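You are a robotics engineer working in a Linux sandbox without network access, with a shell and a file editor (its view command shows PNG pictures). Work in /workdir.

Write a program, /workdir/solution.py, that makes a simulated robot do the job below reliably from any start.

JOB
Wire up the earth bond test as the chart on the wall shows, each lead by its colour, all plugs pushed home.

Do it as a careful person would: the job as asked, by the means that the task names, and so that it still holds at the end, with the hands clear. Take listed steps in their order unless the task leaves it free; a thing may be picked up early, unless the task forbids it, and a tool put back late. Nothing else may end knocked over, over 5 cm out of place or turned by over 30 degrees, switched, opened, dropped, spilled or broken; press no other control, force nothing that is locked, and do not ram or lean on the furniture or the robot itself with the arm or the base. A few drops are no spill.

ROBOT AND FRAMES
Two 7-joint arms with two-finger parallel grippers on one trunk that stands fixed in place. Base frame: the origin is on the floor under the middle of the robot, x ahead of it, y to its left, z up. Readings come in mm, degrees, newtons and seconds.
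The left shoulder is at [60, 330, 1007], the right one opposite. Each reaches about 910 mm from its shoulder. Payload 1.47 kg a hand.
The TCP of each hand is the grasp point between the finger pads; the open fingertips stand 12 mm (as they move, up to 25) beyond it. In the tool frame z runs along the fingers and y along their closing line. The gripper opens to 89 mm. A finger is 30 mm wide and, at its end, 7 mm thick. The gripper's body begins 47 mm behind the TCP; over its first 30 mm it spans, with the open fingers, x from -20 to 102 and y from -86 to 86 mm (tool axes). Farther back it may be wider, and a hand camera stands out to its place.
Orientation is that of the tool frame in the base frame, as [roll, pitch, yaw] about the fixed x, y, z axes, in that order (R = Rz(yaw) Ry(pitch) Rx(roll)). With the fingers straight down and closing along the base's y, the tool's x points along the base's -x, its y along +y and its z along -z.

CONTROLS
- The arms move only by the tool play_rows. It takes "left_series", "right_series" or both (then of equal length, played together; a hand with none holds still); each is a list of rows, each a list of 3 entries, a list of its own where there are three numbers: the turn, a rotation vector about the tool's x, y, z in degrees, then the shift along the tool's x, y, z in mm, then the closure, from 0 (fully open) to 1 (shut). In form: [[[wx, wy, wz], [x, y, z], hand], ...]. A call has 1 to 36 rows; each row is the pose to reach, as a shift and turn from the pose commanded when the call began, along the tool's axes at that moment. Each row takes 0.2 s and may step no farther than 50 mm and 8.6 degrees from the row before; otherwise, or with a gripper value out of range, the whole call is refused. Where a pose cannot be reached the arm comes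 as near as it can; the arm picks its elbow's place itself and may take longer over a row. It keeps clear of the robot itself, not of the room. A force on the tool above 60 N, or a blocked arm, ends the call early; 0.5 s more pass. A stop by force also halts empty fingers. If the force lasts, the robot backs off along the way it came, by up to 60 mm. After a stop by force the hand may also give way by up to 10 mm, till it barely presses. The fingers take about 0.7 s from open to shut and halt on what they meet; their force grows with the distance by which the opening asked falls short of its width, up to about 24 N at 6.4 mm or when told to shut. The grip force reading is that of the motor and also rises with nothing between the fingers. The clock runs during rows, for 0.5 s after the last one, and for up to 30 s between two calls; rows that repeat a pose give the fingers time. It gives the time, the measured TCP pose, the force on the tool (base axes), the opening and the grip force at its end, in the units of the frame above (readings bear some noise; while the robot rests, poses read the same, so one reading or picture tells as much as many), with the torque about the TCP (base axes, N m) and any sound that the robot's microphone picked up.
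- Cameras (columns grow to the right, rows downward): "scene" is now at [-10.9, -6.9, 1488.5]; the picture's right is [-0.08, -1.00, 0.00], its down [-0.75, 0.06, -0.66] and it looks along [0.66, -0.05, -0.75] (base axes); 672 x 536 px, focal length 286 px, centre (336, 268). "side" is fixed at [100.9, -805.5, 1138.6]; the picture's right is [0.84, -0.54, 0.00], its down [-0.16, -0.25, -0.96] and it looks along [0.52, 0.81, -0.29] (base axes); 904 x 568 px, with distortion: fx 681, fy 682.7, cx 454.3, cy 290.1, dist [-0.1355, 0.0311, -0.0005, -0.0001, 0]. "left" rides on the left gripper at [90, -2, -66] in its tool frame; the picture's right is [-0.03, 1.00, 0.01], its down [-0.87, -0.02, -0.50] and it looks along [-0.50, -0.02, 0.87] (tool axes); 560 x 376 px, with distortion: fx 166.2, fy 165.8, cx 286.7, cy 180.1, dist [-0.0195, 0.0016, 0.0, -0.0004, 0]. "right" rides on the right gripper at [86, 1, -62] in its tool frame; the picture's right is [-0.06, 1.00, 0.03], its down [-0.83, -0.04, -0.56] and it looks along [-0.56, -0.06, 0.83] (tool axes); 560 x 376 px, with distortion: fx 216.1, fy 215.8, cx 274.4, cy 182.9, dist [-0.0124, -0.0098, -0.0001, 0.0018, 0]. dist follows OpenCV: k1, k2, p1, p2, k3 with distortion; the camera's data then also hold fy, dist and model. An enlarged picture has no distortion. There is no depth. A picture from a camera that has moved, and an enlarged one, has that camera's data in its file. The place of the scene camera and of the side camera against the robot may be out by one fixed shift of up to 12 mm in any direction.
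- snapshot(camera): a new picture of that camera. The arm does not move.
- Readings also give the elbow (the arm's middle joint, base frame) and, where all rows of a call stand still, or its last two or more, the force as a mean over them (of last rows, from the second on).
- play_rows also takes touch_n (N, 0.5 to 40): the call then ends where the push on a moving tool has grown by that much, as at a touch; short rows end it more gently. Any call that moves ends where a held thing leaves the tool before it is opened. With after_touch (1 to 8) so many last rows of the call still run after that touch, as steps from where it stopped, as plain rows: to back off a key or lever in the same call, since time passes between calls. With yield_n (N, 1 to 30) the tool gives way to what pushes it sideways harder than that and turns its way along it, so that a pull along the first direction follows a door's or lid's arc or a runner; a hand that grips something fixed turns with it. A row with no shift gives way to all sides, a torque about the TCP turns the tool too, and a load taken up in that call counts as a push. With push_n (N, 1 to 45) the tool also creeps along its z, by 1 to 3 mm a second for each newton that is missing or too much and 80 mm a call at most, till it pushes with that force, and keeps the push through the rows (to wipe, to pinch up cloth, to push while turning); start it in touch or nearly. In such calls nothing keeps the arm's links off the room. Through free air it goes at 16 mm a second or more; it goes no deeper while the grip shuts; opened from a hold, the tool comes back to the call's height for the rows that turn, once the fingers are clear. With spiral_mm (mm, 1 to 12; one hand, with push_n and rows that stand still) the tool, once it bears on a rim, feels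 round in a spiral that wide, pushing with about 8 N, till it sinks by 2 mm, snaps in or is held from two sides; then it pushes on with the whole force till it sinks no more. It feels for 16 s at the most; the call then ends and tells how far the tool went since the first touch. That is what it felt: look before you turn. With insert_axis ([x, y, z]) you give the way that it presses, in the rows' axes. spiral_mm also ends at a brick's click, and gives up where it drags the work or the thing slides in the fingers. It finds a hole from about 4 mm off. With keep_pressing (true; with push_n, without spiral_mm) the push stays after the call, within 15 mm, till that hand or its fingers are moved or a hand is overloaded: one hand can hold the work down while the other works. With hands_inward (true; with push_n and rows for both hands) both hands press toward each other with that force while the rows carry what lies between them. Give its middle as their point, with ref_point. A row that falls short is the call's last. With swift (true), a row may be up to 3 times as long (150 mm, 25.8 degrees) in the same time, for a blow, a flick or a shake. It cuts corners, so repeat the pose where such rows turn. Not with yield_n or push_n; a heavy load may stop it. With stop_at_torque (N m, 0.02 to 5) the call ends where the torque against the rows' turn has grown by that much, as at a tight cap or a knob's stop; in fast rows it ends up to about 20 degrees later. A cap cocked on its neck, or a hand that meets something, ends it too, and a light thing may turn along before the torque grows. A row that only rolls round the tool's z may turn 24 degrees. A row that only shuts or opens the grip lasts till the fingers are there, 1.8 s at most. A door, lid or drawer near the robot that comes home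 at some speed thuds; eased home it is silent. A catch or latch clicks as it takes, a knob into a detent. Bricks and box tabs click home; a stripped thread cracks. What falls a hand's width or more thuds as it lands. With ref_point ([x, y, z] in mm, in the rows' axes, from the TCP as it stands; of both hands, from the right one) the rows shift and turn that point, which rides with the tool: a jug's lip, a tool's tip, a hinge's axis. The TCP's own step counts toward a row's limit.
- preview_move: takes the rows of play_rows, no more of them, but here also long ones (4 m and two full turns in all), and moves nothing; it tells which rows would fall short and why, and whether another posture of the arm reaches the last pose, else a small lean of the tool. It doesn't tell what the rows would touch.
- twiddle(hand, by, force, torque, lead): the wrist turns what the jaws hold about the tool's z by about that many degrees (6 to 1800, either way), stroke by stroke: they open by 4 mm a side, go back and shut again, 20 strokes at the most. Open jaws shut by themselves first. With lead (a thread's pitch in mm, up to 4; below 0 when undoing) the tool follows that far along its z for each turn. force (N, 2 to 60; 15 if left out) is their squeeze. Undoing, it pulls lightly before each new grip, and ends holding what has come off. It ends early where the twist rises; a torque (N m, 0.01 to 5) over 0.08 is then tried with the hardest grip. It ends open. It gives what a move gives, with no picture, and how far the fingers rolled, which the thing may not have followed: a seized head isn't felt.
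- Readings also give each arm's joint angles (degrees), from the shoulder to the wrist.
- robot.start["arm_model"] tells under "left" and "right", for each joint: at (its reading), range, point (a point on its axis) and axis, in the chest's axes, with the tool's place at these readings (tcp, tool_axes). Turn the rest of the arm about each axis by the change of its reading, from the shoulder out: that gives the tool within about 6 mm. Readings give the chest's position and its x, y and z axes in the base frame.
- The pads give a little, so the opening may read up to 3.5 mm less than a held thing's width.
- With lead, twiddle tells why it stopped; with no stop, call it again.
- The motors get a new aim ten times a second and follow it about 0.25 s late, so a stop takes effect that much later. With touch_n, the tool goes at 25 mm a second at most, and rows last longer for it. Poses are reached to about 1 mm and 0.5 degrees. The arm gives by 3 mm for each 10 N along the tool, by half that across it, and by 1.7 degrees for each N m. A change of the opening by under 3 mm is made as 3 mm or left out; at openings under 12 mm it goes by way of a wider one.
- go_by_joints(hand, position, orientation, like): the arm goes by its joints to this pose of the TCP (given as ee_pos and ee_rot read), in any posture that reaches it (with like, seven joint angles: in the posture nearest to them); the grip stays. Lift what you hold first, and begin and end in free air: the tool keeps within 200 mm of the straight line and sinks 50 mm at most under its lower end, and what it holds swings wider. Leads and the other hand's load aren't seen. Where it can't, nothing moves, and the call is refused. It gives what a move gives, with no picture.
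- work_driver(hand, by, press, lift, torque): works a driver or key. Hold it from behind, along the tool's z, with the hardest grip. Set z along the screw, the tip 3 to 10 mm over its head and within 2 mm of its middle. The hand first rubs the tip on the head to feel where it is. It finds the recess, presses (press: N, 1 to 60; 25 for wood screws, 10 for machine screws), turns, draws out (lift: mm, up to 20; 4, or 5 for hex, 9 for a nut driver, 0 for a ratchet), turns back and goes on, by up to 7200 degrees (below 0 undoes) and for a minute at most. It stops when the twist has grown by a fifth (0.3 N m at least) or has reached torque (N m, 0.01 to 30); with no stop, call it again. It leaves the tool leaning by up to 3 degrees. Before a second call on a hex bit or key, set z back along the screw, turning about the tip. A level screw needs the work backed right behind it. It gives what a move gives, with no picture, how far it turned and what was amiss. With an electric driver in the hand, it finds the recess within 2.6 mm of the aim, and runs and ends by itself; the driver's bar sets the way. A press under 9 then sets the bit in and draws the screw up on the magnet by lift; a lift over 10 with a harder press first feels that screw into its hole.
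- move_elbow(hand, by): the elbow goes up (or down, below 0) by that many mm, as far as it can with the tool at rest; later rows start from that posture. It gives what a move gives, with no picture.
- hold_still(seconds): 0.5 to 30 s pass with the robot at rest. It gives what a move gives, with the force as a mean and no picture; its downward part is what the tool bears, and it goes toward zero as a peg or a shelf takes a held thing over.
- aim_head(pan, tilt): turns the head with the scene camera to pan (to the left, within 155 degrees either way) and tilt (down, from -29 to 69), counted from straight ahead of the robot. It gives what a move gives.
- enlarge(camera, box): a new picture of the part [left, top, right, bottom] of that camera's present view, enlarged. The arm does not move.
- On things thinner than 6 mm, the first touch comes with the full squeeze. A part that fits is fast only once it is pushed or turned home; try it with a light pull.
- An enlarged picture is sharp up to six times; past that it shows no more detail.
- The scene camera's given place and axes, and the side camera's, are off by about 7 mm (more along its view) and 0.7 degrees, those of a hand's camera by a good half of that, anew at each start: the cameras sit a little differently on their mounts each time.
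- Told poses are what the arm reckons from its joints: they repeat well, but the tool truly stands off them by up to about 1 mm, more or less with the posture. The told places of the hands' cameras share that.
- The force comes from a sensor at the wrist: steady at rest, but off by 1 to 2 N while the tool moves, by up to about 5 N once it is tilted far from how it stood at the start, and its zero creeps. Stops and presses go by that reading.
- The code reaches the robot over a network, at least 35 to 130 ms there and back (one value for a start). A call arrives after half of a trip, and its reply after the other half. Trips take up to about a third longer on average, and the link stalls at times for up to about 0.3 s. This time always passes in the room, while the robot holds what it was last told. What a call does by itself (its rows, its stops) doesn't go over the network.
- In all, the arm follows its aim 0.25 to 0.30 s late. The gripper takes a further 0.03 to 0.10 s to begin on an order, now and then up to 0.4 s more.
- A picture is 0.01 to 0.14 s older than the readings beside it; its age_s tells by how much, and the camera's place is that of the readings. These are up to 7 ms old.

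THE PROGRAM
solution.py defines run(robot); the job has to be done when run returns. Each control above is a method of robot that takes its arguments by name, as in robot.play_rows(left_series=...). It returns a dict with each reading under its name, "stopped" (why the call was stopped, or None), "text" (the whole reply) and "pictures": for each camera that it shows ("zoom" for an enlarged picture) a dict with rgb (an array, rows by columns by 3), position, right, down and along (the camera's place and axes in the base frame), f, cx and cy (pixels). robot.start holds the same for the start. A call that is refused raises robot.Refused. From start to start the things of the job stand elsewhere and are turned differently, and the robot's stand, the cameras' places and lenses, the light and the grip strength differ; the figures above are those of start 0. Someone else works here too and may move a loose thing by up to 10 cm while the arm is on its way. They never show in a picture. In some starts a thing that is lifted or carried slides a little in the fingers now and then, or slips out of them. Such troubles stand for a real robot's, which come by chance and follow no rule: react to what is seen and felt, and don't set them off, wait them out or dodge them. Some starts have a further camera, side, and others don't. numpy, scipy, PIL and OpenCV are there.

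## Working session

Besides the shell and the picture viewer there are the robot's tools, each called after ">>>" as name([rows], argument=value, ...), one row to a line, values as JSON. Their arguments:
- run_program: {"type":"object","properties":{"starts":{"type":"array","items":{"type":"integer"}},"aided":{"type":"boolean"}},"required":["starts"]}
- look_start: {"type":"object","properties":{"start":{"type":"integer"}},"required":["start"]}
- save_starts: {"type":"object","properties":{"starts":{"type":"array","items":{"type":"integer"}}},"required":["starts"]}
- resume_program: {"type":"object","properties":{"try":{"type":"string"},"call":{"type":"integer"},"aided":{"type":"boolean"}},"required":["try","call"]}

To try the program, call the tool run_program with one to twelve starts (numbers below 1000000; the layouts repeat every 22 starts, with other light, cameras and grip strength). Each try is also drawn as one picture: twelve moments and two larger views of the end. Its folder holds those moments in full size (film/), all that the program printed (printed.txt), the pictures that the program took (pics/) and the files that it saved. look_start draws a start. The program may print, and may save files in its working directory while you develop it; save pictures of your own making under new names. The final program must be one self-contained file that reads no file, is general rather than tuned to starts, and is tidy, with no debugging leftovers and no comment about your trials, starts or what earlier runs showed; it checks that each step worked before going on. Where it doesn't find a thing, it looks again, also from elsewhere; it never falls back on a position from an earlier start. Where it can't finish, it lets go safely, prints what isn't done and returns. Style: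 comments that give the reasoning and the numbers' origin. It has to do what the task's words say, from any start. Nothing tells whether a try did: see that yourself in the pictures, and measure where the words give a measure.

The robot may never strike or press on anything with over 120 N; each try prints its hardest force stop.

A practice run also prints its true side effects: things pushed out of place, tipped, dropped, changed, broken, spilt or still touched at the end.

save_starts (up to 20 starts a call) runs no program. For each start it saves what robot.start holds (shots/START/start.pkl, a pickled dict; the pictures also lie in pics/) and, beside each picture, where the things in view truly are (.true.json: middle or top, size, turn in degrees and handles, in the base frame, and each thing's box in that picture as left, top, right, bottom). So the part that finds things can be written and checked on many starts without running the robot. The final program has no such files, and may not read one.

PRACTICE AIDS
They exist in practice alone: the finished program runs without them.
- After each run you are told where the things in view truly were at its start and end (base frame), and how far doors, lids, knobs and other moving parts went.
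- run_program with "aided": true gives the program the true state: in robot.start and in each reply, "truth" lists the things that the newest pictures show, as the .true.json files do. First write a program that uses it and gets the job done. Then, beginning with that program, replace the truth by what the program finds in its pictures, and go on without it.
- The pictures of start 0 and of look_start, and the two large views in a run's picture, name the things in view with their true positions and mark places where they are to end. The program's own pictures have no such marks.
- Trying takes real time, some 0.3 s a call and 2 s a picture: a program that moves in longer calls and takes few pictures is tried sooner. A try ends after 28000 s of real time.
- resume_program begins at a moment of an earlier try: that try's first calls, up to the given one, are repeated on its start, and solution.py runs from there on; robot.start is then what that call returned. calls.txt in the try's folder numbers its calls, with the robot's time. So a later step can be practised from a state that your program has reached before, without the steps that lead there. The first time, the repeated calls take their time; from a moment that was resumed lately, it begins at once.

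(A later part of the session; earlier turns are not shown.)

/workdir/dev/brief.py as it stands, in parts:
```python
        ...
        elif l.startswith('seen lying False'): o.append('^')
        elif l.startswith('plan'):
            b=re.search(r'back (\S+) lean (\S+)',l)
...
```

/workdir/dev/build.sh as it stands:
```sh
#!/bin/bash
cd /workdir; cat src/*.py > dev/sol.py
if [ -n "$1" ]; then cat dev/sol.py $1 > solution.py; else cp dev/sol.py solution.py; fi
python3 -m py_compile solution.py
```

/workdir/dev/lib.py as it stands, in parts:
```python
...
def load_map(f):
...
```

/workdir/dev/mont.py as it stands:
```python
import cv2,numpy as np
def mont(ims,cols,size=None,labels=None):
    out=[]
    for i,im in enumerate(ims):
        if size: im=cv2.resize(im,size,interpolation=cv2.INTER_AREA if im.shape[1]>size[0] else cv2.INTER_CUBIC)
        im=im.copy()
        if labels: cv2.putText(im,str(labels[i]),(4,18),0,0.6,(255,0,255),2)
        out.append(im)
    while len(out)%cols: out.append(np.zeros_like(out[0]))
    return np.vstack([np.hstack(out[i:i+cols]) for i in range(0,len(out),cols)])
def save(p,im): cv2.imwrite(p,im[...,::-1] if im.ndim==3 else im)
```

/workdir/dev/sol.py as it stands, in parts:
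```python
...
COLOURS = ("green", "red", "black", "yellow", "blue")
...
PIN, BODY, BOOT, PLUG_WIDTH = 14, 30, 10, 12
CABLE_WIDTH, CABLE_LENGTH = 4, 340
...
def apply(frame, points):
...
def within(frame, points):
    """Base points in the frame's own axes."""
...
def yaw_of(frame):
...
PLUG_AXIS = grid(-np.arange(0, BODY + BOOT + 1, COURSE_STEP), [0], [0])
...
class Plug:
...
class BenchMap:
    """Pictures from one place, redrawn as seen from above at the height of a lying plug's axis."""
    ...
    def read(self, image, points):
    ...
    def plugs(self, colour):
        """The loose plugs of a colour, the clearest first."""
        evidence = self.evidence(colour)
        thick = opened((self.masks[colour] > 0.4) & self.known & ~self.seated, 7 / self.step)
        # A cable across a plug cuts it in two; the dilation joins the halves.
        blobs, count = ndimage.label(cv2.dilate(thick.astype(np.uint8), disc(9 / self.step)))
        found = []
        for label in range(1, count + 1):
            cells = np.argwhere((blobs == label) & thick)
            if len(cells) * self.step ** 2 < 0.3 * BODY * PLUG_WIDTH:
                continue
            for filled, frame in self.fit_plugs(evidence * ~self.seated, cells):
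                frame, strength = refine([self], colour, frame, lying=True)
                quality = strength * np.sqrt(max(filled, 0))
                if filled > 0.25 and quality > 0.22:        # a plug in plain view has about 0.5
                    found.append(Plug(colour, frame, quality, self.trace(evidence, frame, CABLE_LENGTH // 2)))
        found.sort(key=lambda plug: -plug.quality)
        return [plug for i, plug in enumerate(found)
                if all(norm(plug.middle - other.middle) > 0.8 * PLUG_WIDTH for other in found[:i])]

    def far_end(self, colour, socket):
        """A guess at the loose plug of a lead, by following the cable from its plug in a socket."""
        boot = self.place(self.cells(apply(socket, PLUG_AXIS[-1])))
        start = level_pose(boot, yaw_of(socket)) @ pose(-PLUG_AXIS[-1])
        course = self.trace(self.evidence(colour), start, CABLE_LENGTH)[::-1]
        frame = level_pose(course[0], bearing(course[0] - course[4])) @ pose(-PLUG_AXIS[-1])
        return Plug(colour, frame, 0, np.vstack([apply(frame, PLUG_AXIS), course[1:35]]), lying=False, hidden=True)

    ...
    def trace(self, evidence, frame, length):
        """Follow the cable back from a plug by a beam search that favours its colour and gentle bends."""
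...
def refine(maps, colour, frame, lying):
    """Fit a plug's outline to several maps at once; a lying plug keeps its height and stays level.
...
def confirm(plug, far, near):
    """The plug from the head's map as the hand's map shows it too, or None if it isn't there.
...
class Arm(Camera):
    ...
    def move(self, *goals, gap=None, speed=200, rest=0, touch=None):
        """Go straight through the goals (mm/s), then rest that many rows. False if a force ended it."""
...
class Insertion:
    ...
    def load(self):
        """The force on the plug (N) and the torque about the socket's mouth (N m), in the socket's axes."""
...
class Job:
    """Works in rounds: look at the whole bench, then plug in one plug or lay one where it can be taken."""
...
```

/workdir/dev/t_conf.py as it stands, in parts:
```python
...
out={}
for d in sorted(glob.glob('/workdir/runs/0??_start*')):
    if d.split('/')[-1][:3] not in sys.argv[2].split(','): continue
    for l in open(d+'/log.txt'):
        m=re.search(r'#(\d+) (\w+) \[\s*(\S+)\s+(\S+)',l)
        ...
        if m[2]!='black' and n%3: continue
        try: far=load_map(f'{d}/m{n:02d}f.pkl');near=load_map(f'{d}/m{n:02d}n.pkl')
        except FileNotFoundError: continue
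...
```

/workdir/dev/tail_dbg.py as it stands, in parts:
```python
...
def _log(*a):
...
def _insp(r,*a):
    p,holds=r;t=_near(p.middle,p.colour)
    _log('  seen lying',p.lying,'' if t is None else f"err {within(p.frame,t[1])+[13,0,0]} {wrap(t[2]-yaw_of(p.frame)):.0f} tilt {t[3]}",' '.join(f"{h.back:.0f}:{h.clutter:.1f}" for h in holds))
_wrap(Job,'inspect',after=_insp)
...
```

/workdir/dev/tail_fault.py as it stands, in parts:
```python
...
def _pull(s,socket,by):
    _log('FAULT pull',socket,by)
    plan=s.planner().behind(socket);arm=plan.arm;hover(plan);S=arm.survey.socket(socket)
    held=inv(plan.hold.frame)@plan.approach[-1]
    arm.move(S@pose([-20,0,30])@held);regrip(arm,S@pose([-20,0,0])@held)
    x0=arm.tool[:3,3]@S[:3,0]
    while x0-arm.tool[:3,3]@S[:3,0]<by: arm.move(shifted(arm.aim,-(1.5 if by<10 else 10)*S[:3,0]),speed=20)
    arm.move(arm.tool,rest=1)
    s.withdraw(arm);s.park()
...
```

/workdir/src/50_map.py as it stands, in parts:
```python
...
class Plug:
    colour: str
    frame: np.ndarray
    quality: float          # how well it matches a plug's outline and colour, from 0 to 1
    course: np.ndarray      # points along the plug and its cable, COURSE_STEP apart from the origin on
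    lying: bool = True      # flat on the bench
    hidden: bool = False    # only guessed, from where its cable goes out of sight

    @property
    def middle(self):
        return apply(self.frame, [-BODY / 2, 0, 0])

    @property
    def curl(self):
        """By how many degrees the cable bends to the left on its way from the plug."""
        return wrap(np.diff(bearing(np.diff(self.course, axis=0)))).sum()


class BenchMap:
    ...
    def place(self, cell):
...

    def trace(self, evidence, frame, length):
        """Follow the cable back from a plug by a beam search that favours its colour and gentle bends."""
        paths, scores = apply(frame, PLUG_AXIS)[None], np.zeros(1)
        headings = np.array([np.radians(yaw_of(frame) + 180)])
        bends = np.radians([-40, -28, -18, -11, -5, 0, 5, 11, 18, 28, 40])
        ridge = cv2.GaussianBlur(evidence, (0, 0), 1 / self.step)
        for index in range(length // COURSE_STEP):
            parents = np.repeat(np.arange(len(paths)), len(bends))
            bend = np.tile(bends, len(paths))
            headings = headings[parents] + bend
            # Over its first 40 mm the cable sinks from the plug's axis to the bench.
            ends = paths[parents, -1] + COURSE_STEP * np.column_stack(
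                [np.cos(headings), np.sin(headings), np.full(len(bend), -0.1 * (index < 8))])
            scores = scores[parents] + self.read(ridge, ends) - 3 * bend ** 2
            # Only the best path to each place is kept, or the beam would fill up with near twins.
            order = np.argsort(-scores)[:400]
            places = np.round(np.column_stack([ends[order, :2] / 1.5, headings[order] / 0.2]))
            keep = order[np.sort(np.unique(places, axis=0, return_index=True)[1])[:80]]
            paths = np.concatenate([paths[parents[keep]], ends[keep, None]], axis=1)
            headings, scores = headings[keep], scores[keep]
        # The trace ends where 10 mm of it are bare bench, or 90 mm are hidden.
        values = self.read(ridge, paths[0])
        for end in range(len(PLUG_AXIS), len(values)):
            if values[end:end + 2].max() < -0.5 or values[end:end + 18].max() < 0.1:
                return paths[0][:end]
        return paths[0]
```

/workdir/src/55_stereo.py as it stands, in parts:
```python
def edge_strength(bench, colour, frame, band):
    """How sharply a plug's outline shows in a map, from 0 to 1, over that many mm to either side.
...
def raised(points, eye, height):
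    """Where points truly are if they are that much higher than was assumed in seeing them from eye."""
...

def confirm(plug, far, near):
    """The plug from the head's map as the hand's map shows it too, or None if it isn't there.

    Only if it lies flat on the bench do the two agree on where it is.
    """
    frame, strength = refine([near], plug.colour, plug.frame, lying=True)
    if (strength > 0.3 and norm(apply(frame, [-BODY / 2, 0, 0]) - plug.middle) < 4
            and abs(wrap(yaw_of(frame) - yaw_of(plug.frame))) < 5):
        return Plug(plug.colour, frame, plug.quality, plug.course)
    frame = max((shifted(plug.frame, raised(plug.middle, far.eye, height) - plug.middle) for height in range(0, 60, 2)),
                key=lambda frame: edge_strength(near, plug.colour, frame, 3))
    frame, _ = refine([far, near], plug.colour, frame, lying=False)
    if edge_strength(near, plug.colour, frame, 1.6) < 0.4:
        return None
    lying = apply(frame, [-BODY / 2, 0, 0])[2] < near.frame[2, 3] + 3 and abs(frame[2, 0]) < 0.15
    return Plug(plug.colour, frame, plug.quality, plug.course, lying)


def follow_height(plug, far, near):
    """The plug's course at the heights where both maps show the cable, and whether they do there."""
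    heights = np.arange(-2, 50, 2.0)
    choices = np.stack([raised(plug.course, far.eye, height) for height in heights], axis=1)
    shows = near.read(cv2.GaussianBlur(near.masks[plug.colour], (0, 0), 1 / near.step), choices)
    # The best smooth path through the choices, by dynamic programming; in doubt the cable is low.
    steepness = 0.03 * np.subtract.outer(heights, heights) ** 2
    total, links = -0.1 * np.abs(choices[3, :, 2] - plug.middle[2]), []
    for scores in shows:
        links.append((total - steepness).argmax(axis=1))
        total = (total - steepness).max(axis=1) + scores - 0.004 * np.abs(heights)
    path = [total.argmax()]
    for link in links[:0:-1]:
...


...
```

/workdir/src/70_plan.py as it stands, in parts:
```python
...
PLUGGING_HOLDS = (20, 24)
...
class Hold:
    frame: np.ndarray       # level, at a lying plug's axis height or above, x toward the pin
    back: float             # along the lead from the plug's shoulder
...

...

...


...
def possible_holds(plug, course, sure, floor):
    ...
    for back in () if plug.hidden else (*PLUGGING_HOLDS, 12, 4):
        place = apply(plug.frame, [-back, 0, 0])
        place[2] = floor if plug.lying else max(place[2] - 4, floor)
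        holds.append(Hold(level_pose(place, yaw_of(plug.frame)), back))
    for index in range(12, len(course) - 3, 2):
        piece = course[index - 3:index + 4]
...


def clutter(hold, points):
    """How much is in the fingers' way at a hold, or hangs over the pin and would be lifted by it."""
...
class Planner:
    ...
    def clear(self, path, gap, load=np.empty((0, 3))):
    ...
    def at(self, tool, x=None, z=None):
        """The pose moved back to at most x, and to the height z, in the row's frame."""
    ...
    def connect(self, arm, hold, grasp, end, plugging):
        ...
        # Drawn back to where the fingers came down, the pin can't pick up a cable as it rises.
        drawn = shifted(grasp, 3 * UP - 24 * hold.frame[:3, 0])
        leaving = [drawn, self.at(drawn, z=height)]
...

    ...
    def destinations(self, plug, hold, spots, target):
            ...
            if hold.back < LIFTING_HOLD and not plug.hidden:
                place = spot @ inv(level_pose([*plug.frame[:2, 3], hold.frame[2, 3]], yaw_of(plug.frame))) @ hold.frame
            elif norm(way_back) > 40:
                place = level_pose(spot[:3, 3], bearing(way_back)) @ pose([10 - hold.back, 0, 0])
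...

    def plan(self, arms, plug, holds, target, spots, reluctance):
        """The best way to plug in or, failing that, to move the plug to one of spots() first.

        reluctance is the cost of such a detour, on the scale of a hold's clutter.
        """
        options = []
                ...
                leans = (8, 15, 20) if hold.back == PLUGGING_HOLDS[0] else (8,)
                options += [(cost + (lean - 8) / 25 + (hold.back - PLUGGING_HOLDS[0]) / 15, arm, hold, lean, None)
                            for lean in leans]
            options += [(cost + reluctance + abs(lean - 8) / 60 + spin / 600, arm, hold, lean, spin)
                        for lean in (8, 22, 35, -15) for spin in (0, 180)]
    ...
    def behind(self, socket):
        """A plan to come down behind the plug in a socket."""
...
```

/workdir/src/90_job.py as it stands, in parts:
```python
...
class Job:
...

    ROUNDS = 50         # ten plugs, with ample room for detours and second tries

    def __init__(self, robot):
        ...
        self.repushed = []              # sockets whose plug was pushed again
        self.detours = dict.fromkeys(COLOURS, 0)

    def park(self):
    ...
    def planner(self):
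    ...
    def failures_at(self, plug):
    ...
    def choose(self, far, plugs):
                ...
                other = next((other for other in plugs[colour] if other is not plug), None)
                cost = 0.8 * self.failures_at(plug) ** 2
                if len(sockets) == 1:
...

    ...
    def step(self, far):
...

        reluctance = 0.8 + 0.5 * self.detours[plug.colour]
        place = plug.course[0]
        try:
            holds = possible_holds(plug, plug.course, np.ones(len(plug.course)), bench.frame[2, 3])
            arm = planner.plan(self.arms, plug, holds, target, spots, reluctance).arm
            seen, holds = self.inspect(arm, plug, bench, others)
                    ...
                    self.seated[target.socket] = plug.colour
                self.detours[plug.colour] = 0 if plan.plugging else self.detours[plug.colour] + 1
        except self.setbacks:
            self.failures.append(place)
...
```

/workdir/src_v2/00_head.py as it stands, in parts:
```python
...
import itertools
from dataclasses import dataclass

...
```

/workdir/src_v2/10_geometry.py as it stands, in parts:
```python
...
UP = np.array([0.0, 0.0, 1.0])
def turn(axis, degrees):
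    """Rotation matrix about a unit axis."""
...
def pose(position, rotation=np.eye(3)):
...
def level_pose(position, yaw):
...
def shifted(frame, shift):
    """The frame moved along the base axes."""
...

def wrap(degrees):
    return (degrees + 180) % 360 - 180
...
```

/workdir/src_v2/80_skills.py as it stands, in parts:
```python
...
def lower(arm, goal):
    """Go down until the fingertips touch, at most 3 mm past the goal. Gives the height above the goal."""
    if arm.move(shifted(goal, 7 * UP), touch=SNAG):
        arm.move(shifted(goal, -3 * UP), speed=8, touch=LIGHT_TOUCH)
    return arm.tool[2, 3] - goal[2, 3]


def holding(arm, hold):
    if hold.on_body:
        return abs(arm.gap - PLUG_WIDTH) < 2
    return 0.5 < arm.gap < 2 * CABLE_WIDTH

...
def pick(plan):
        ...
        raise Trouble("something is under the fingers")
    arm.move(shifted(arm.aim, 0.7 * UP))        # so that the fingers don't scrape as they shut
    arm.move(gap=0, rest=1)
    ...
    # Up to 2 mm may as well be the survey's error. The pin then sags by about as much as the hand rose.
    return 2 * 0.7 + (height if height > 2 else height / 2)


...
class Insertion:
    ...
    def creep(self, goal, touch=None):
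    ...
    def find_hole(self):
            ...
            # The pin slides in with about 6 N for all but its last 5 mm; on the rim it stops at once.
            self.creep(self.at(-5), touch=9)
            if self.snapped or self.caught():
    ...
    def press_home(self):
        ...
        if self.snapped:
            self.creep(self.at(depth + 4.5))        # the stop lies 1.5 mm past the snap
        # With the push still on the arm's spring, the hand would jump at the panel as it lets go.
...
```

View /workdir/view/a.png

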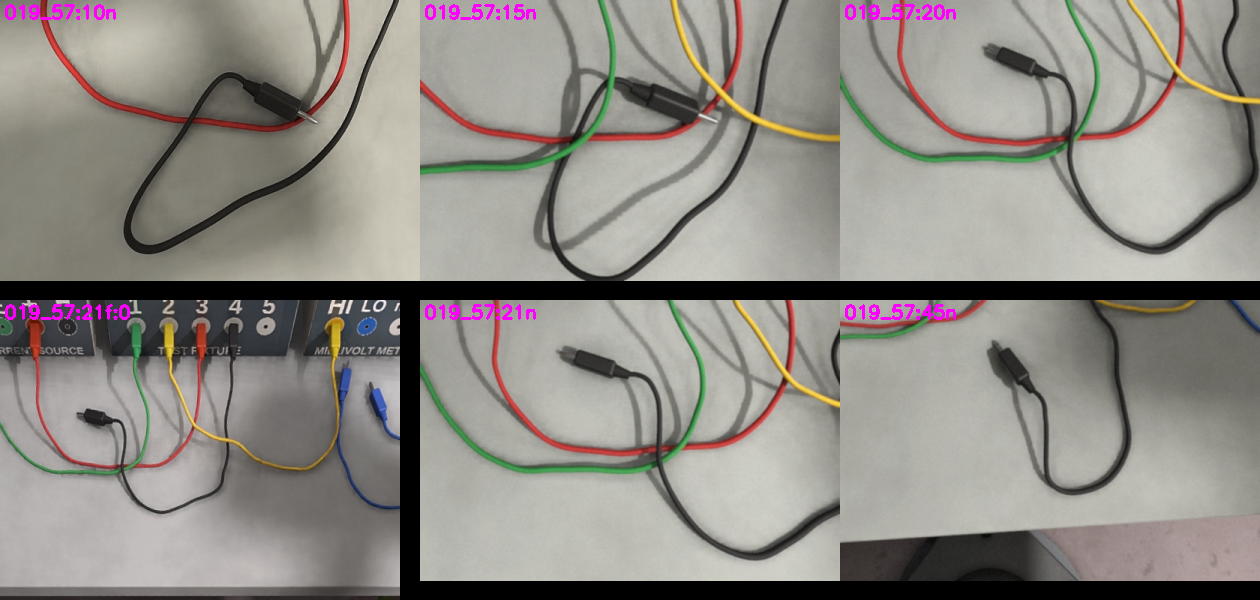

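```bash
cd /workdir/dev; cat > t_pitch.py <<'EOF'
from lib import *
from sol import *
import re,glob,multiprocessing as mp
cv2.setNumThreads(1)
def one(a):
    d,n,c,x,y=a
    try: far=load_map(f'{d}/m{n:02d}f.pkl');near=load_map(f'{d}/m{n:02d}n.pkl')
    except FileNotFoundError: return
    if near.step!=0.5: return
    P=[p for p in far.plugs(c) if norm(within(far.row,p.middle)[:2]-[x,y])<15]
    if not P: return
    p=P[0];q=confirm(p,far,near)
    if q is None: return
    t=min([t for t in far.truth if t['name'].startswith(c+' plug')],key=lambda t:norm(np.array(t['centre'])-q.middle))
    fr=refine([far,near],c,q.frame,False)[0] if q.lying else q.frame
    return (d.split('/')[-1].replace('start',''),n,c,bool(q.lying),t['tilt']-90,np.degrees(np.arcsin(fr[2,0])),t['centre'][2]-near.frame[2,3],apply(fr,[-13,0,0])[2]-near.frame[2,3],yaw_of(fr))
J=[]
for d in sorted(glob.glob('/workdir/runs/0??_start*')):
    if d.split('/')[-1][:3] not in '011,012,017,018,019'.split(','): continue
    L=open(d+'/log.txt').read()
    for m in re.finditer(r'#(\d+) (\w+) \[\s*(\S+)\s+(\S+).*\n.*seen lying.*tilt (\d+)',L):
        n=int(m[1])
        if abs(int(m[5])-90)>3 or n%4==0: J.append((d,n,m[2],float(m[3]),float(m[4])))
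R=[r for r in mp.Pool(2).map(one,J) if r];pickle.dump(R,open('pitch.pkl','wb'))
flat=np.array([r[5]-r[4] for r in R if abs(r[4])<=3]);print(len(flat),'flat err pct',np.percentile(flat,[0,2,10,50,90,98,100]).round(1))
print(' '.join(f"{r[2][:3]}{int(r[3])}:{r[4]}/{r[5]:.0f}" for r in R if abs(r[4])>3))
print([(r[0],r[1],r[2],round(r[5])) for r in R if abs(r[4])<=3 and abs(r[5])>5])
print('h err',np.percentile([r[7]-r[6] for r in R],[0,2,10,50,90,98,100]).round(1))
EOF
timeout 570 python3 t_pitch.py; grep -A1 "arm was blocked" /tmp/l57.txt | tail -1 | cut -c1-700
```

```text
109 flat err pct [-4.2 -3.8 -2.8 -0.1  2.6  5.6 37.4]
bla1:-9/-7 bla1:-6/-5 bla1:-7/-6 bla1:-6/-5 bla0:-10/-19 bla1:-6/-9 bla1:-5/-5 bla0:-13/-16 bla1:-8/-7 blu1:-4/-3 red1:-9/-8 gre1:-4/-4 bla1:-9/-8 yel0:-11/-11 yel0:-23/-22 yel0:-17/-15 red0:-10/34 bla1:-4/-3 red1:-5/-4 red0:10/9 yel1:-4/-2 bla0:-12/-14 bla1:-9/-0 bla0:-11/-10 bla1:-4/-3 bla1:-6/-8 yel1:-9/-8 bla1:-8/-10 bla0:-9/-11 bla0:-10/-10 bla0:-21/20 bla1:-27/-2 bla0:-11/-12 bla0:-17/-17 bla0:-16/-17 bla0:-19/-19 bla0:-15/-15 bla0:-19/-19 bla0:-16/-16 bla0:-17/-17 bla0:-16/-17 bla0:-15/-16 bla0:-19/-19 bla0:-17/-17 bla0:-18/-18 bla0:-17/-17 bla0:-19/-19 bla0:-17/-17 bla0:-19/-19 bla0:-17/-17 bla0:-15/-16 bla0:-19/-19 bla0:-17/-17 bla0:-19/-19 bla0:-17/-17 bla1:-19/18 bla0:-18/-18 bla1:-19/-19
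[('012_19', 8, 'yellow', 5), ('018_46', 4, 'black', 37), ('018_46', 8, 'yellow', 6), ('018_58', 4, 'black', 10)]
h err [-10.1  -2.8  -1.7  -0.4   1.    2.5   3.8]
[1123 1977s]   ins p3 | -12.5/1 -13.5/-0 -11.9/0 -13.2/0 -12.6/1 -13.6/0 -9.2/0 -9.0/-4y-6 -9.1/-0y-3 -9.0/7 -8.9/11 -9.0/17y2M-3,-0 -8.9/12 -8.9/19 -8.9/22M-1,1 -8.9/27y2 -8.9/32y2M-3,-0 -8.7/27 -8.6/35y2 -8.6/38M-3,0 -8.5/37 -8.3/40 -8.2/39y2M-2,-0 -8.0/39y2 -7.8/40y2M-2,0 -7.4/38 -7.4/38M-1,1 -7.1/39y2M-2,-1 -6.4/4 | 2.2/5y2 2.9/7 3.6/10y2 4.6/12 6.3/13 8.7/14* 8.9/22 turn [-0.  -0.1] true [ 0.2 -0.9  0.2]
```

```bash
cd /workdir && python3 - <<'EOF'
def edit(p,*pairs):
    s=open(p).read()
    for a,b in pairs:
        assert s.count(a)==1,(p,a,s.count(a))
        s=s.replace(a,b)
    open(p,'w').write(s)
s=open('src/55_stereo.py').read()
old=s[s.index('def confirm'):s.index('def follow_height')]
new='''def confirm(plug, far, near):
    """The plug from the head's map as the hand's map shows it too, or None if it isn't there."""
    flat, strength = refine([near], plug.colour, plug.frame, lying=True)
    seen = replace(plug, frame=flat)
    # Only if it lies on the bench do the two maps agree on where it is.
    agreed = strength > 0.3 and norm(seen.middle - plug.middle) < 4 and abs(yaw_of(inv(flat) @ plug.frame)) < 5
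    lifts = (raised(plug.middle, far.eye, height) - plug.middle for height in range(0, 60, 2))
    guess = flat if agreed else max((shifted(plug.frame, lift) for lift in lifts),
                                    key=lambda frame: edge_strength(near, plug.colour, frame, 3))
    frame, _ = refine([far, near], plug.colour, guess, lying=False)
    # The pitch is good to about 4 degrees. A cable that lifts the tail can tip a plug on to its pin.
    pitch = pitch_of(frame)
    if agreed and not -25 < pitch < -5:
        return seen
    if not agreed and edge_strength(near, plug.colour, frame, 1.6) < 0.4:
        return None
    seen = replace(plug, frame=frame, lying=False)
    pitch *= abs(pitch) > 5
    resting = np.r_[seen.middle[:2], near.frame[2, 3] + BODY / 2 * abs(np.sin(np.radians(pitch)))]
    if agreed or (seen.middle[2] < resting[2] + 3 and -25 < pitch < 12):
        rotation = turn(UP, yaw_of(frame)) @ turn([0, 1, 0], -pitch)
        return replace(plug, frame=pose(resting, rotation) @ pose([BODY / 2, 0, 0]))
    return seen


'''
edit('src/55_stereo.py',(old,new))
edit('src/00_head.py',('import dataclass','import dataclass, replace'))
edit('src/10_geometry.py',('def wrap(','''def pitch_of(frame):
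    """By how many degrees the frame's x points upward."""
    return np.degrees(np.arctan2(frame[2, 0], norm(frame[:2, 0])))


def wrap('''))
edit('src/50_map.py',('# flat on the bench','# it rests on the bench'))
edit('src/70_plan.py',
('''    frame: np.ndarray       # level, at a lying plug's axis height or above, x toward the pin''','''    frame: np.ndarray       # at a lying plug's axis height or above, x toward the pin'''),
('''        place = apply(plug.frame, [-back, 0, 0])
        place[2] = floor if plug.lying else max(place[2] - 4, floor)
        holds.append(Hold(level_pose(place, yaw_of(plug.frame)), back))
''','''        frame = plug.frame @ pose([-back, 0, 0])
        if not plug.lying:      # its height is less sure, so the fingers reach 4 mm farther past it
            frame = level_pose([*frame[:2, 3], max(frame[2, 3] - 4, floor)], yaw_of(frame))
        holds.append(Hold(frame, back))
'''),
("3 * UP - 24 * hold.frame[:3, 0])","np.r_[-24 * hold.frame[:2, 0], 3])"),
('''                place = spot @ inv(level_pose([*plug.frame[:2, 3], hold.frame[2, 3]], yaw_of(plug.frame))) @ hold.frame
''','''                place = spot @ inv(flattened(plug.frame)) @ flattened(hold.frame)
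'''),
('''spots, reluctance):''','''spots, detours):'''),
('''        reluctance is the cost of such a detour, on the scale of a hold's clutter.
''','''        Costs are on the scale of a hold's clutter. detours are the holds by which the lead has been
        moved in vain; each makes another detour dearer, most of all a like one.
'''),
('''                options += [(cost + (lean - 8) / 25 + (hold.back - PLUGGING_HOLDS[0]) / 15, arm, hold, lean, None)
                            for lean in leans]
''','''                risk = (hold.back - PLUGGING_HOLDS[0]) / 15 + abs(pitch_of(plug.frame)) / 20
                options += [(cost + risk + (lean - 8) / 25, arm, hold, lean, None) for lean in leans]
            reluctance = 0.8 + sum(0.4 + 0.2 * (abs(hold.back - used.back) < 25) for used in detours)
'''))
edit('src/10_geometry.py',('def wrap(','''def flattened(frame):
    """The frame as seen from above: level and at height 0."""
    return level_pose([*frame[:2, 3], 0], yaw_of(frame))


def wrap('''))
edit('src/80_skills.py',
('''    """Go down until the fingertips touch, at most 3 mm past the goal. Gives the height above the goal."""''','''    """Go down until the fingertips touch, at most 3 mm past the goal. Gives how far short of it they are."""'''),
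("    return arm.tool[2, 3] - goal[2, 3]\n","    return max(arm.tool[2, 3] - goal[2, 3], 0)\n"),
('''    if hold.on_body:
        return abs(arm.gap - PLUG_WIDTH) < 2
''','''    if hold.on_body:        # across its flats or, if a twist in the cable has rolled it, across its corners
        return abs(arm.gap - PLUG_WIDTH) < 2 or abs(arm.gap - np.sqrt(2) * PLUG_WIDTH) < 0.6
'''),
('''    arm.move(shifted(arm.aim, 0.7 * UP))        # so''','''    arm.move(shifted(plan.approach[-1], (height + 0.7) * UP))       # so'''),
("(height if height > 2 else height / 2)\n","(height if height > 2 else height / 2) - (arm.gap - PLUG_WIDTH) / 2\n"),
('''            self.creep(self.at(-5), touch=9)''','''            self.creep(self.at(2), touch=9)'''),
("self.creep(self.at(depth + 4.5))        # the","self.creep(self.at(max(depth, 1) + 4.5))        # the"))
edit('src/90_job.py',
("ROUNDS = 50","ROUNDS = 60"),
("        self.detours = dict.fromkeys(COLOURS, 0)\n","        self.detours = {colour: [] for colour in COLOURS}\n"),
("        reluctance = 0.8 + 0.5 * self.detours[plug.colour]\n        place = plug.course[0]\n","        place, detours = plug.course[0], self.detours[plug.colour]\n"),
("spots, reluctance).arm","spots, detours).arm"),("spots, reluctance)\n","spots, detours)\n"),
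('''                self.detours[plug.colour] = 0 if plan.plugging else self.detours[plug.colour] + 1
''','''                    detours.clear()
                else:
                    detours.append(plan.hold)
'''),
("0.8 * self.failures_at(plug) ** 2","0.4 * self.failures_at(plug) ** 2"))
edit('dev/tail_fault.py',("    plan=s.planner().behind(socket);","    c=s.seated.pop(socket);plan=s.planner().behind(socket);s.seated[socket]=c;"))
edit('dev/tail_dbg.py',("_log('  seen lying',p.lying,","_log('  seen lying',p.lying,f'pitch {pitch_of(p.frame):.0f}',"))
edit('dev/brief.py',("        elif l.startswith('plan'):","        elif l.startswith('seen lying True pitch') and abs(float(l.split()[4]))>1: o.append(f\"[{l.split()[4]}/{int((re.search(r'tilt ([0-9]+)',l) or [0,90])[1])-90}]\")\n        elif l.startswith('plan'):"))
EOF
cat dev/tail_dbg.py dev/tail_fault.py > dev/tail_both.py; dev/build.sh dev/tail_both.py; cat dev/t_plan.py; python3 dev/brief.py 017 20 | head -1
```

```text
import sys,time;sys.path.insert(0,'/workdir/dev')
from lib import *
from sol import *
class R:
    Refused=KeyError
def job_at(run,start,n):
    d=f'/workdir/runs/{run}_start{start}';m=load_map(f'{d}/m{n:02d}f.pkl')
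    r=R();r.start=pickle.load(open(f'/workdir/shots/{start%22}/start.pkl','rb'));j=Job(r)
    st=pickle.load(open(glob.glob(d+'/state*.pkl')[0],'rb'));j.row=st['row'];j.wiring=st['wiring'];j.seated=m.seated_d
    for c,s in zip([j.head,*j.arms],st['sv']): c.survey.row,c.survey.correction,c.survey.deviations=s
    return j,m
if __name__=='__main__':
  for a in (('012',18,11),('012',12,4),('011',1,13),('012',14,15),('012',17,9),('012',17,7),('012',11,3)):
    j,m=job_at(*a);j.sweep=lambda:[];t=time.time()
    b,P=j.find_plugs(m);p,T=j.choose(b,P);pl=j.planner()
    free=free_spots(m,j.row,p,T);t1=time.time();sp=list(itertools.islice((s for s in free if pl.handy(s,T.socket)),24));t2=time.time()
    H=possible_holds(p,p.course,np.ones(len(p.course)),m.frame[2,3])
    try:
        q=pl.plan(j.arms,p,H,T,lambda:sp,.8);res=(q.arm.name,q.plugging,q.hold.back,within(j.row,q.hold.frame[:3,3]).round(),within(j.row,q.carry[-1][:3,3]).round(),round(yaw_of(q.approach[-1])%360-180),round(yaw_of(q.carry[-1])%360-180))
    except Trouble as e: res=e
    print(a,p.colour,p.hidden,within(j.row,p.middle).round(),round(yaw_of(p.frame)),len(p.course),T.socket,len(free),len(sp),f'{t1-t:.1f} {t2-t1:.1f} {time.time()-t2:.1f}s',res)
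12: 1Y 2Y 3K 4Km170 5K 6B 7B 8R 9R 10Gm120 11G 12G <DEPTHS 1.0 1.0 0.5 0> <END -0.2 0.1 0.2 0.0>
```

```bash
cd /workdir && cat dev/x.sh; ls runs/019_start57/ | grep state | tr '\n' ' ' | cut -c1-900; cat > dev/resume.sh <<'EOF'
#!/bin/bash
# resume.sh RUN_startN call : go on with the job from a saved state
cd /workdir
python3 - "$1" "$2" > /tmp/tail_res.py <<'PY'
import sys,base64
b=base64.b64encode(open(f'/workdir/runs/{sys.argv[1]}/state{sys.argv[2]}.pkl','rb').read()).decode()
print(f'''
import base64
def _prep(s):
    st=pickle.loads(base64.b64decode("{b}"));s.row=st['row'];s.wiring=st['wiring'];s.seated=st['seated']
    for c,v in zip([s.head,*s.arms],st['sv']): c.survey.row,c.survey.correction,c.survey.deviations=v
Job.prepare=_prep
_run2=run
def run(robot):
    st=dict(pickle.loads(base64.b64decode("{base64.b64encode(__import__('pickle').dumps({k:v for k,v in __import__('pickle').load(open('/workdir/shots/0/start.pkl','rb')).items() if k=='arm_model'})).decode()}")),**robot.start)
    st['pictures']={{c:robot.snapshot(camera=c)['pictures'][c] for c in ('scene','left','right')}}
    robot.start=st;_run2(robot)
''')
PY
cat dev/tail_dbg.py $3 /tmp/tail_res.py > /tmp/tail_all.py; dev/build.sh /tmp/tail_all.py
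EOF
chmod +x dev/resume.sh; dev/resume.sh 019_start57 581
```

```text
#!/bin/bash
# x.sh body.py run state
cd /workdir; cat dev/x_head.py $1 > dev/tail_x.py
python3 - <<P
import pickle,glob
f=max((f for f in glob.glob('/workdir/runs/$2/state*.pkl') if int(f.split('state')[1][:-4])<=$3),key=lambda f:int(f.split('state')[1][:-4]))
st=pickle.load(open(f,'rb'))
open('/workdir/dev/tail_x.py','a').write('STATE='+repr([[a.tolist() for a in s] for s in st['sv']])+'\nSEATED='+repr({int(k):v for k,v in st['seated'].items()})+'\nROW='+repr(st['row'].tolist())+'\n')
P
dev/build.sh dev/tail_x.py
state1001.pkl state1021.pkl state1041.pkl state1061.pkl state1130.pkl state1161.pkl state1184.pkl state1220.pkl state1249.pkl state160.pkl state179.pkl state209.pkl state228.pkl state258.pkl state277.pkl state317.pkl state336.pkl state353.pkl state386.pkl state417.pkl state449.pkl state466.pkl state484.pkl state502.pkl state522.pkl state541.pkl state561.pkl state58.pkl state581.pkl state601.pkl state621.pkl state641.pkl state661.pkl state681.pkl state701.pkl state721.pkl state741.pkl state761.pkl state78.pkl state781.pkl state801.pkl state821.pkl state841.pkl state861.pkl state881.pkl state901.pkl state921.pkl state941.pkl state961.pkl state981.pkl 
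```

>>> resume_program(try="019_start57", call=581, aided=true)

```text
start 57: the program ran to its end; ended at 1457 s after 263 calls; force stops 0; side effects: none; picture: runs/020_start57/film.png
truly, at the start (base frame, mm): green lead middle [483.0, 326.0, 736.0]; green plug middle [597.0, 365.0, 739.0], turned -98.0 degrees; green plug middle [576.0, 310.0, 739.0], turned -75.0 degrees; red lead middle [450.0, 181.0, 736.0]; red plug middle [489.0, 299.0, 739.0], turned -57.0 degrees; red plug middle [581.0, 195.0, 739.0], turned -49.0 degrees; black lead middle [462.0, 13.0, 735.0]; black plug middle [528.0, 62.0, 739.0], turned -60.0 degrees; black plug middle [594.0, 34.0, 739.0], turned -49.0 degrees; yellow lead middle [453.0, -120.0, 736.0]; yellow plug middle [573.0, -77.0, 739.0], turned -70.0 degrees; yellow plug middle [537.0, -126.0, 739.0], turned -75.0 degrees; blue lead middle [546.0, -225.0, 735.0]; blue plug middle [646.0, -159.0, 739.0], turned -94.0 degrees; blue plug middle [624.0, -204.0, 739.0], turned -63.0 degrees
truly, at the end (base frame, mm): green lead middle [534.0, 177.0, 751.0]; green plug middle [626.0, 275.0, 776.0], turned -84.0 degrees; green plug middle [642.0, 111.0, 776.0], turned -84.0 degrees; red lead middle [544.0, 125.0, 750.0]; red plug middle [630.0, 235.0, 776.0], turned -84.0 degrees; red plug middle [650.0, 31.0, 776.0], turned -84.0 degrees; black lead middle [547.0, 97.0, 750.0]; black plug middle [633.0, 196.0, 775.0], turned -85.0 degrees; black plug middle [654.0, -8.0, 776.0], turned -85.0 degrees; yellow lead middle [564.0, -59.0, 754.0]; yellow plug middle [646.0, 71.0, 776.0], turned -84.0 degrees; yellow plug middle [666.0, -133.0, 776.0], turned -84.0 degrees; blue lead middle [568.0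, -140.0, 752.0]; blue plug middle [658.0, -48.0, 776.0], turned -85.0 degrees; blue plug middle [670.0, -173.0, 776.0], turned -84.0 degrees; round brush middle [479.0, -602.0, 782.0], turned -51.0 degrees
Trying again: no way was found to take the blue plug.
Trying again: no way was found to take the blue plug.
All five leads are plugged in as the chart shows.
seated 10 maps 11
```

```bash
cd /workdir; python3 dev/brief.py 020 70; head -24 runs/020_start57/log.txt | cut -c1-260; grep -B3 TROUBLE runs/020_start57/log.txt | cut -c1-220
```

```text
57: 1K[-16/-16]m20 2K^m20 3Gm60 4G 5K(p11)22N 6B <TROUBLE no way was found to take the blue plug> 7B <TROUBLE no way was found to take the blue plug> 8B 9Bm130 10B <DEPTHS 1.0 0.5 0.5 0.5 0.5 0.5 0.5 0.5 0.5 0.5> <END 0.7 0.2 0.7 0.2 -0.3 0.3 0.2 -0.2 0.3 -0.2>
[4 999s] #1 black [-83. 137. -37.] 84 -> 2  | gre 0.39 bla 0.46 blu 0.49 0.48
[7 1005s]   seen lying True pitch -16 err [-0.2 -0.3 -0.4] 0 tilt 74 20:0.1 24:0.1 12:0.3 4:1.3 60:0.0 70:0.0 80:0.5 90:2.2 100:2.6 110:2.5 120:2.2 130:0.0 140:0.0 150:0.0 160:0.0 170:0.0 180:0.0 190:0.0
[7 1005s]   plan left MOVE to [-98. 120.  51.] back 20 lean 8 yaw 71 6
[13 1016s]   picked h 0.0 gap 12.0 inhand [-7.   0.5 22.7] tilt 74
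[16 1022s]   carried gap 12.0 inhand [-7.2  0.7 22.4] tilt 90 [ 0.1 -0.2  0.3]
[24 1035s] #2 black [-86. 111. -37.] -109 -> 2  | gre 0.39 bla 0.41 blu 0.50 0.48
[27 1043s]   seen lying False pitch 15 err [-3.1  0.3  0.4] 179 tilt 76 20:1.0 24:1.0 12:1.4 4:2.5
[27 1043s]   plan right MOVE to [-231.  -70.   51.] back 20 lean 8 yaw 59 -174
[33 1058s]   picked h 0.4 gap 12.0 inhand [ 3.1  0.2 19.2] tilt 76
[36 1074s]   carried gap 12.0 inhand [ 2.9  0.2 19. ] tilt 76 [-0.5  1.6  0.1]
[44 1089s] #3 green [-41. 315. -37.] 60 -> 0  | gre 0.39 bla 0.39 blu 0.50 0.47
[47 1096s]   seen lying True pitch 0 err [-0.1 -0.9  0.2] -1 tilt 90 20:0.0 24:0.0 12:0.0 4:0.1 60:0.0 70:0.0 80:0.0 90:0.0 100:0.0 110:0.0 120:0.0 130:0.0 140:0.0 150:0.0 160:0.0 170:1.1 180:2.9 190:2.9
[47 1096s]   plan left MOVE to [-180.  259.   51.] back 60 lean 8 yaw 52 27
[53 1107s]   picked h 0.4 gap 3.1 inhand [-47.4   3.8  28.6] tilt 90
[55 1115s]   carried gap 3.1 inhand [-43.4   4.3  40.1] tilt 66 [ 0.3 -0.2  0.3]
[63 1127s] #4 green [-139.  279.  -37.] 59 -> 0  | gre 0.40 bla 0.40 blu 0.50 0.46
[66 1132s]   seen lying True pitch 0 err [-1.1 -0.7  0.2] -1 tilt 90 20:0.1 24:0.1 12:0.1 4:0.4 60:0.0 70:0.0 80:0.0 90:0.0 100:0.0 110:0.0 120:0.0 130:0.0 140:0.0 150:0.0 160:0.0 170:0.0 180:0.0 190:0.0
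[66 1132s]   plan left PLUG back 20 lean 8 yaw 60 6
[72 1143s]   picked h 0.4 gap 12.0 inhand [-7.2  0.2 23.5] tilt 90
[75 1153s]   carried gap 12.0 inhand [-6.9  0.  23.8] tilt 90 [ 0.4 -0.3  0.1]
[86 1168s]   ins p0 | -3.8/0 -3.9/-4y-6 -3.8/-0y-3 -3.8/5 -3.4/10 -1.3/10 0.4/10* 0.9/21y2M-2,0 turn [ 0.3 -0.1] true [ 0.4 -0.6  0.1]
[93 1176s] #5 black [-226.  -71.  -37.] 174 -> 2  | bla 0.39 blu 0.49 0.48
[96 1183s]   seen lying True pitch 0 err [-0.   0.1  2.2] -0 tilt 90 20:0.9 24:0.5 12:1.0 4:1.0 60:0.0 70:0.0 80:0.0 90:0.0 100:0.0 110:0.0 120:0.0 130:0.0 140:0.0 150:0.1 160:2.2 170:3.0 180:3.0 190:3.0
[96 1183s]   plan left PLUG back 24 lean 8 yaw 171 6
[105 1212s]   carried gap 12.8 inhand [-9.9  1.7 28.4] tilt 88 [ 0.5 -0.2  0.1]
[164 1295s]   ins p11 | -13.4/1 -13.6/-0 -13.5/1 -14.2/0 -13.1/0 -14.1/-0 -13.9/1 -14.9/-0 -12.6/1 -13.7/0 -13.5/1 -14.4/0 -13.2/1 -14.3/-0 -13.5/1 -14.4/0 -13.2/1 -14.2/-0 -14.4/0 -15.2/0 -12.5/1 -13.4/0 -10.0/-0y-2 -10
[171 1303s] #6 blue [ -38. -189.  -37.] -4 -> 7  | blu 0.49 0.49
[171 1303s] TROUBLE no way was found to take the blue plug
[173 1303s] #7 blue [ -38. -189.  -37.] -4 -> 7  | blu 0.49 0.49
[173 1303s] TROUBLE no way was found to take the blue plug
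```

```bash
cd /workdir && cat > dev/ed.py <<'EOF'
def edit(p,*pairs):
    p='/workdir/'+p;s=open(p).read()
    for a,b in pairs:
        assert s.count(a)==1,(p,a,s.count(a))
        s=s.replace(a,b)
    open(p,'w').write(s)
EOF
cd dev; python3 - <<'EOF'
from ed import edit
edit('src/50_map.py',
('''                    found.append(Plug(colour, frame, quality, self.trace(evidence, frame, CABLE_LENGTH // 2)))
''','''                    found.append(self.with_cable(evidence, colour, frame, quality))
'''),
('''    def far_end(self''','''    def with_cable(self, evidence, colour, frame, quality):
        """A pin's shadow can pass for a boot, so the plug is turned round if only its front has a cable."""
        for candidate in (frame, frame @ level_pose([-BODY, 0, 0], 180), frame):
            course = self.trace(evidence, candidate, CABLE_LENGTH // 2)
            if len(course) > 2 * len(PLUG_AXIS):
                break
        return Plug(colour, candidate, quality, course)

    def far_end(self'''))
EOF
./build.sh dev/tail_both.py; cat > t_dir.py <<'EOF'
# direction of all plugs in stored head maps, where the first trace is short
from lib import *
from sol import *
import glob,multiprocessing as mp
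cv2.setNumThreads(1)
wc=BenchMap.with_cable
def w(s,e,c,f,q):
    p=wc(s,e,c,f,q);p.flip=p.frame is not f;return p
BenchMap.with_cable=w
def one(f):
    m=load_map(f);o=[]
    for c in COLOURS:
        if sum(v==c for v in m.seated_d.values())==2: continue
        for p in m.plugs(c):
            if p.flip or len(p.course)<=18:
                t=min([t for t in m.truth if t['name'].startswith(c+' plug')],key=lambda t:norm(np.array(t['centre'])-p.middle))
                o.append(f"{f.split('runs/')[1][:-5].replace('start','')} {c[:3]} flip{int(p.flip)} n{len(p.course)} q{p.quality:.2f} d{norm(np.array(t['centre'])-p.middle):.0f} yaw{wrap(t['yaw']+90-yaw_of(p.frame)):.0f}")
    return o
F=[f for f in sorted(glob.glob('/workdir/runs/0[12]?_start*/m*f.pkl')) if f.split('runs/')[1][:3] in ('017','018','019','020') and (int(f[-7:-5])%2==0)]
R=sum(mp.Pool(2).map(one,F),[]);print(len(F));print('\n'.join(R))
EOF
timeout 570 python3 t_dir.py
```

```text
164
018_51/m04 bla flip1 n43 q0.38 d10 yaw3
019_57/m24 blu flip0 n14 q0.48 d2 yaw-0
019_57/m26 blu flip0 n14 q0.49 d2 yaw-0
019_57/m30 blu flip0 n14 q0.48 d2 yaw-0
019_57/m34 blu flip0 n14 q0.48 d2 yaw-0
019_57/m36 blu flip0 n14 q0.48 d2 yaw-0
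019_57/m42 bla flip1 n43 q0.37 d5 yaw-10
019_57/m46 blu flip0 n14 q0.49 d2 yaw-0
020_57/m02 bla flip1 n43 q0.41 d4 yaw-13
020_57/m06 blu flip0 n14 q0.49 d2 yaw-0
020_57/m08 blu flip0 n14 q0.49 d2 yaw-0
```

```bash
cd /workdir/dev; python3 - <<'EOF'
from ed import edit
edit('src/50_map.py',
('''        for candidate in (frame, frame @ level_pose([-BODY, 0, 0], 180), frame):
            course = self.trace(evidence, candidate, CABLE_LENGTH // 2)
            if len(course) > 2 * len(PLUG_AXIS):
                break
        return Plug(colour, candidate, quality, course)
''','''        course = self.trace(evidence, frame)
        if len(course) < 2 * len(PLUG_AXIS):
            turned, _ = refine([self], colour, frame @ level_pose([-BODY, 0, 0], 180), lying=True)
            other_way = self.trace(evidence, turned)
            if len(other_way) > 2 * len(course):
                frame, course = turned, other_way
        return Plug(colour, frame, quality, course)
'''),
("def trace(self, evidence, frame, length):","def trace(self, evidence, frame, length=CABLE_LENGTH // 2):"))
EOF
./build.sh dev/tail_both.py
```

```text
(no output)
```

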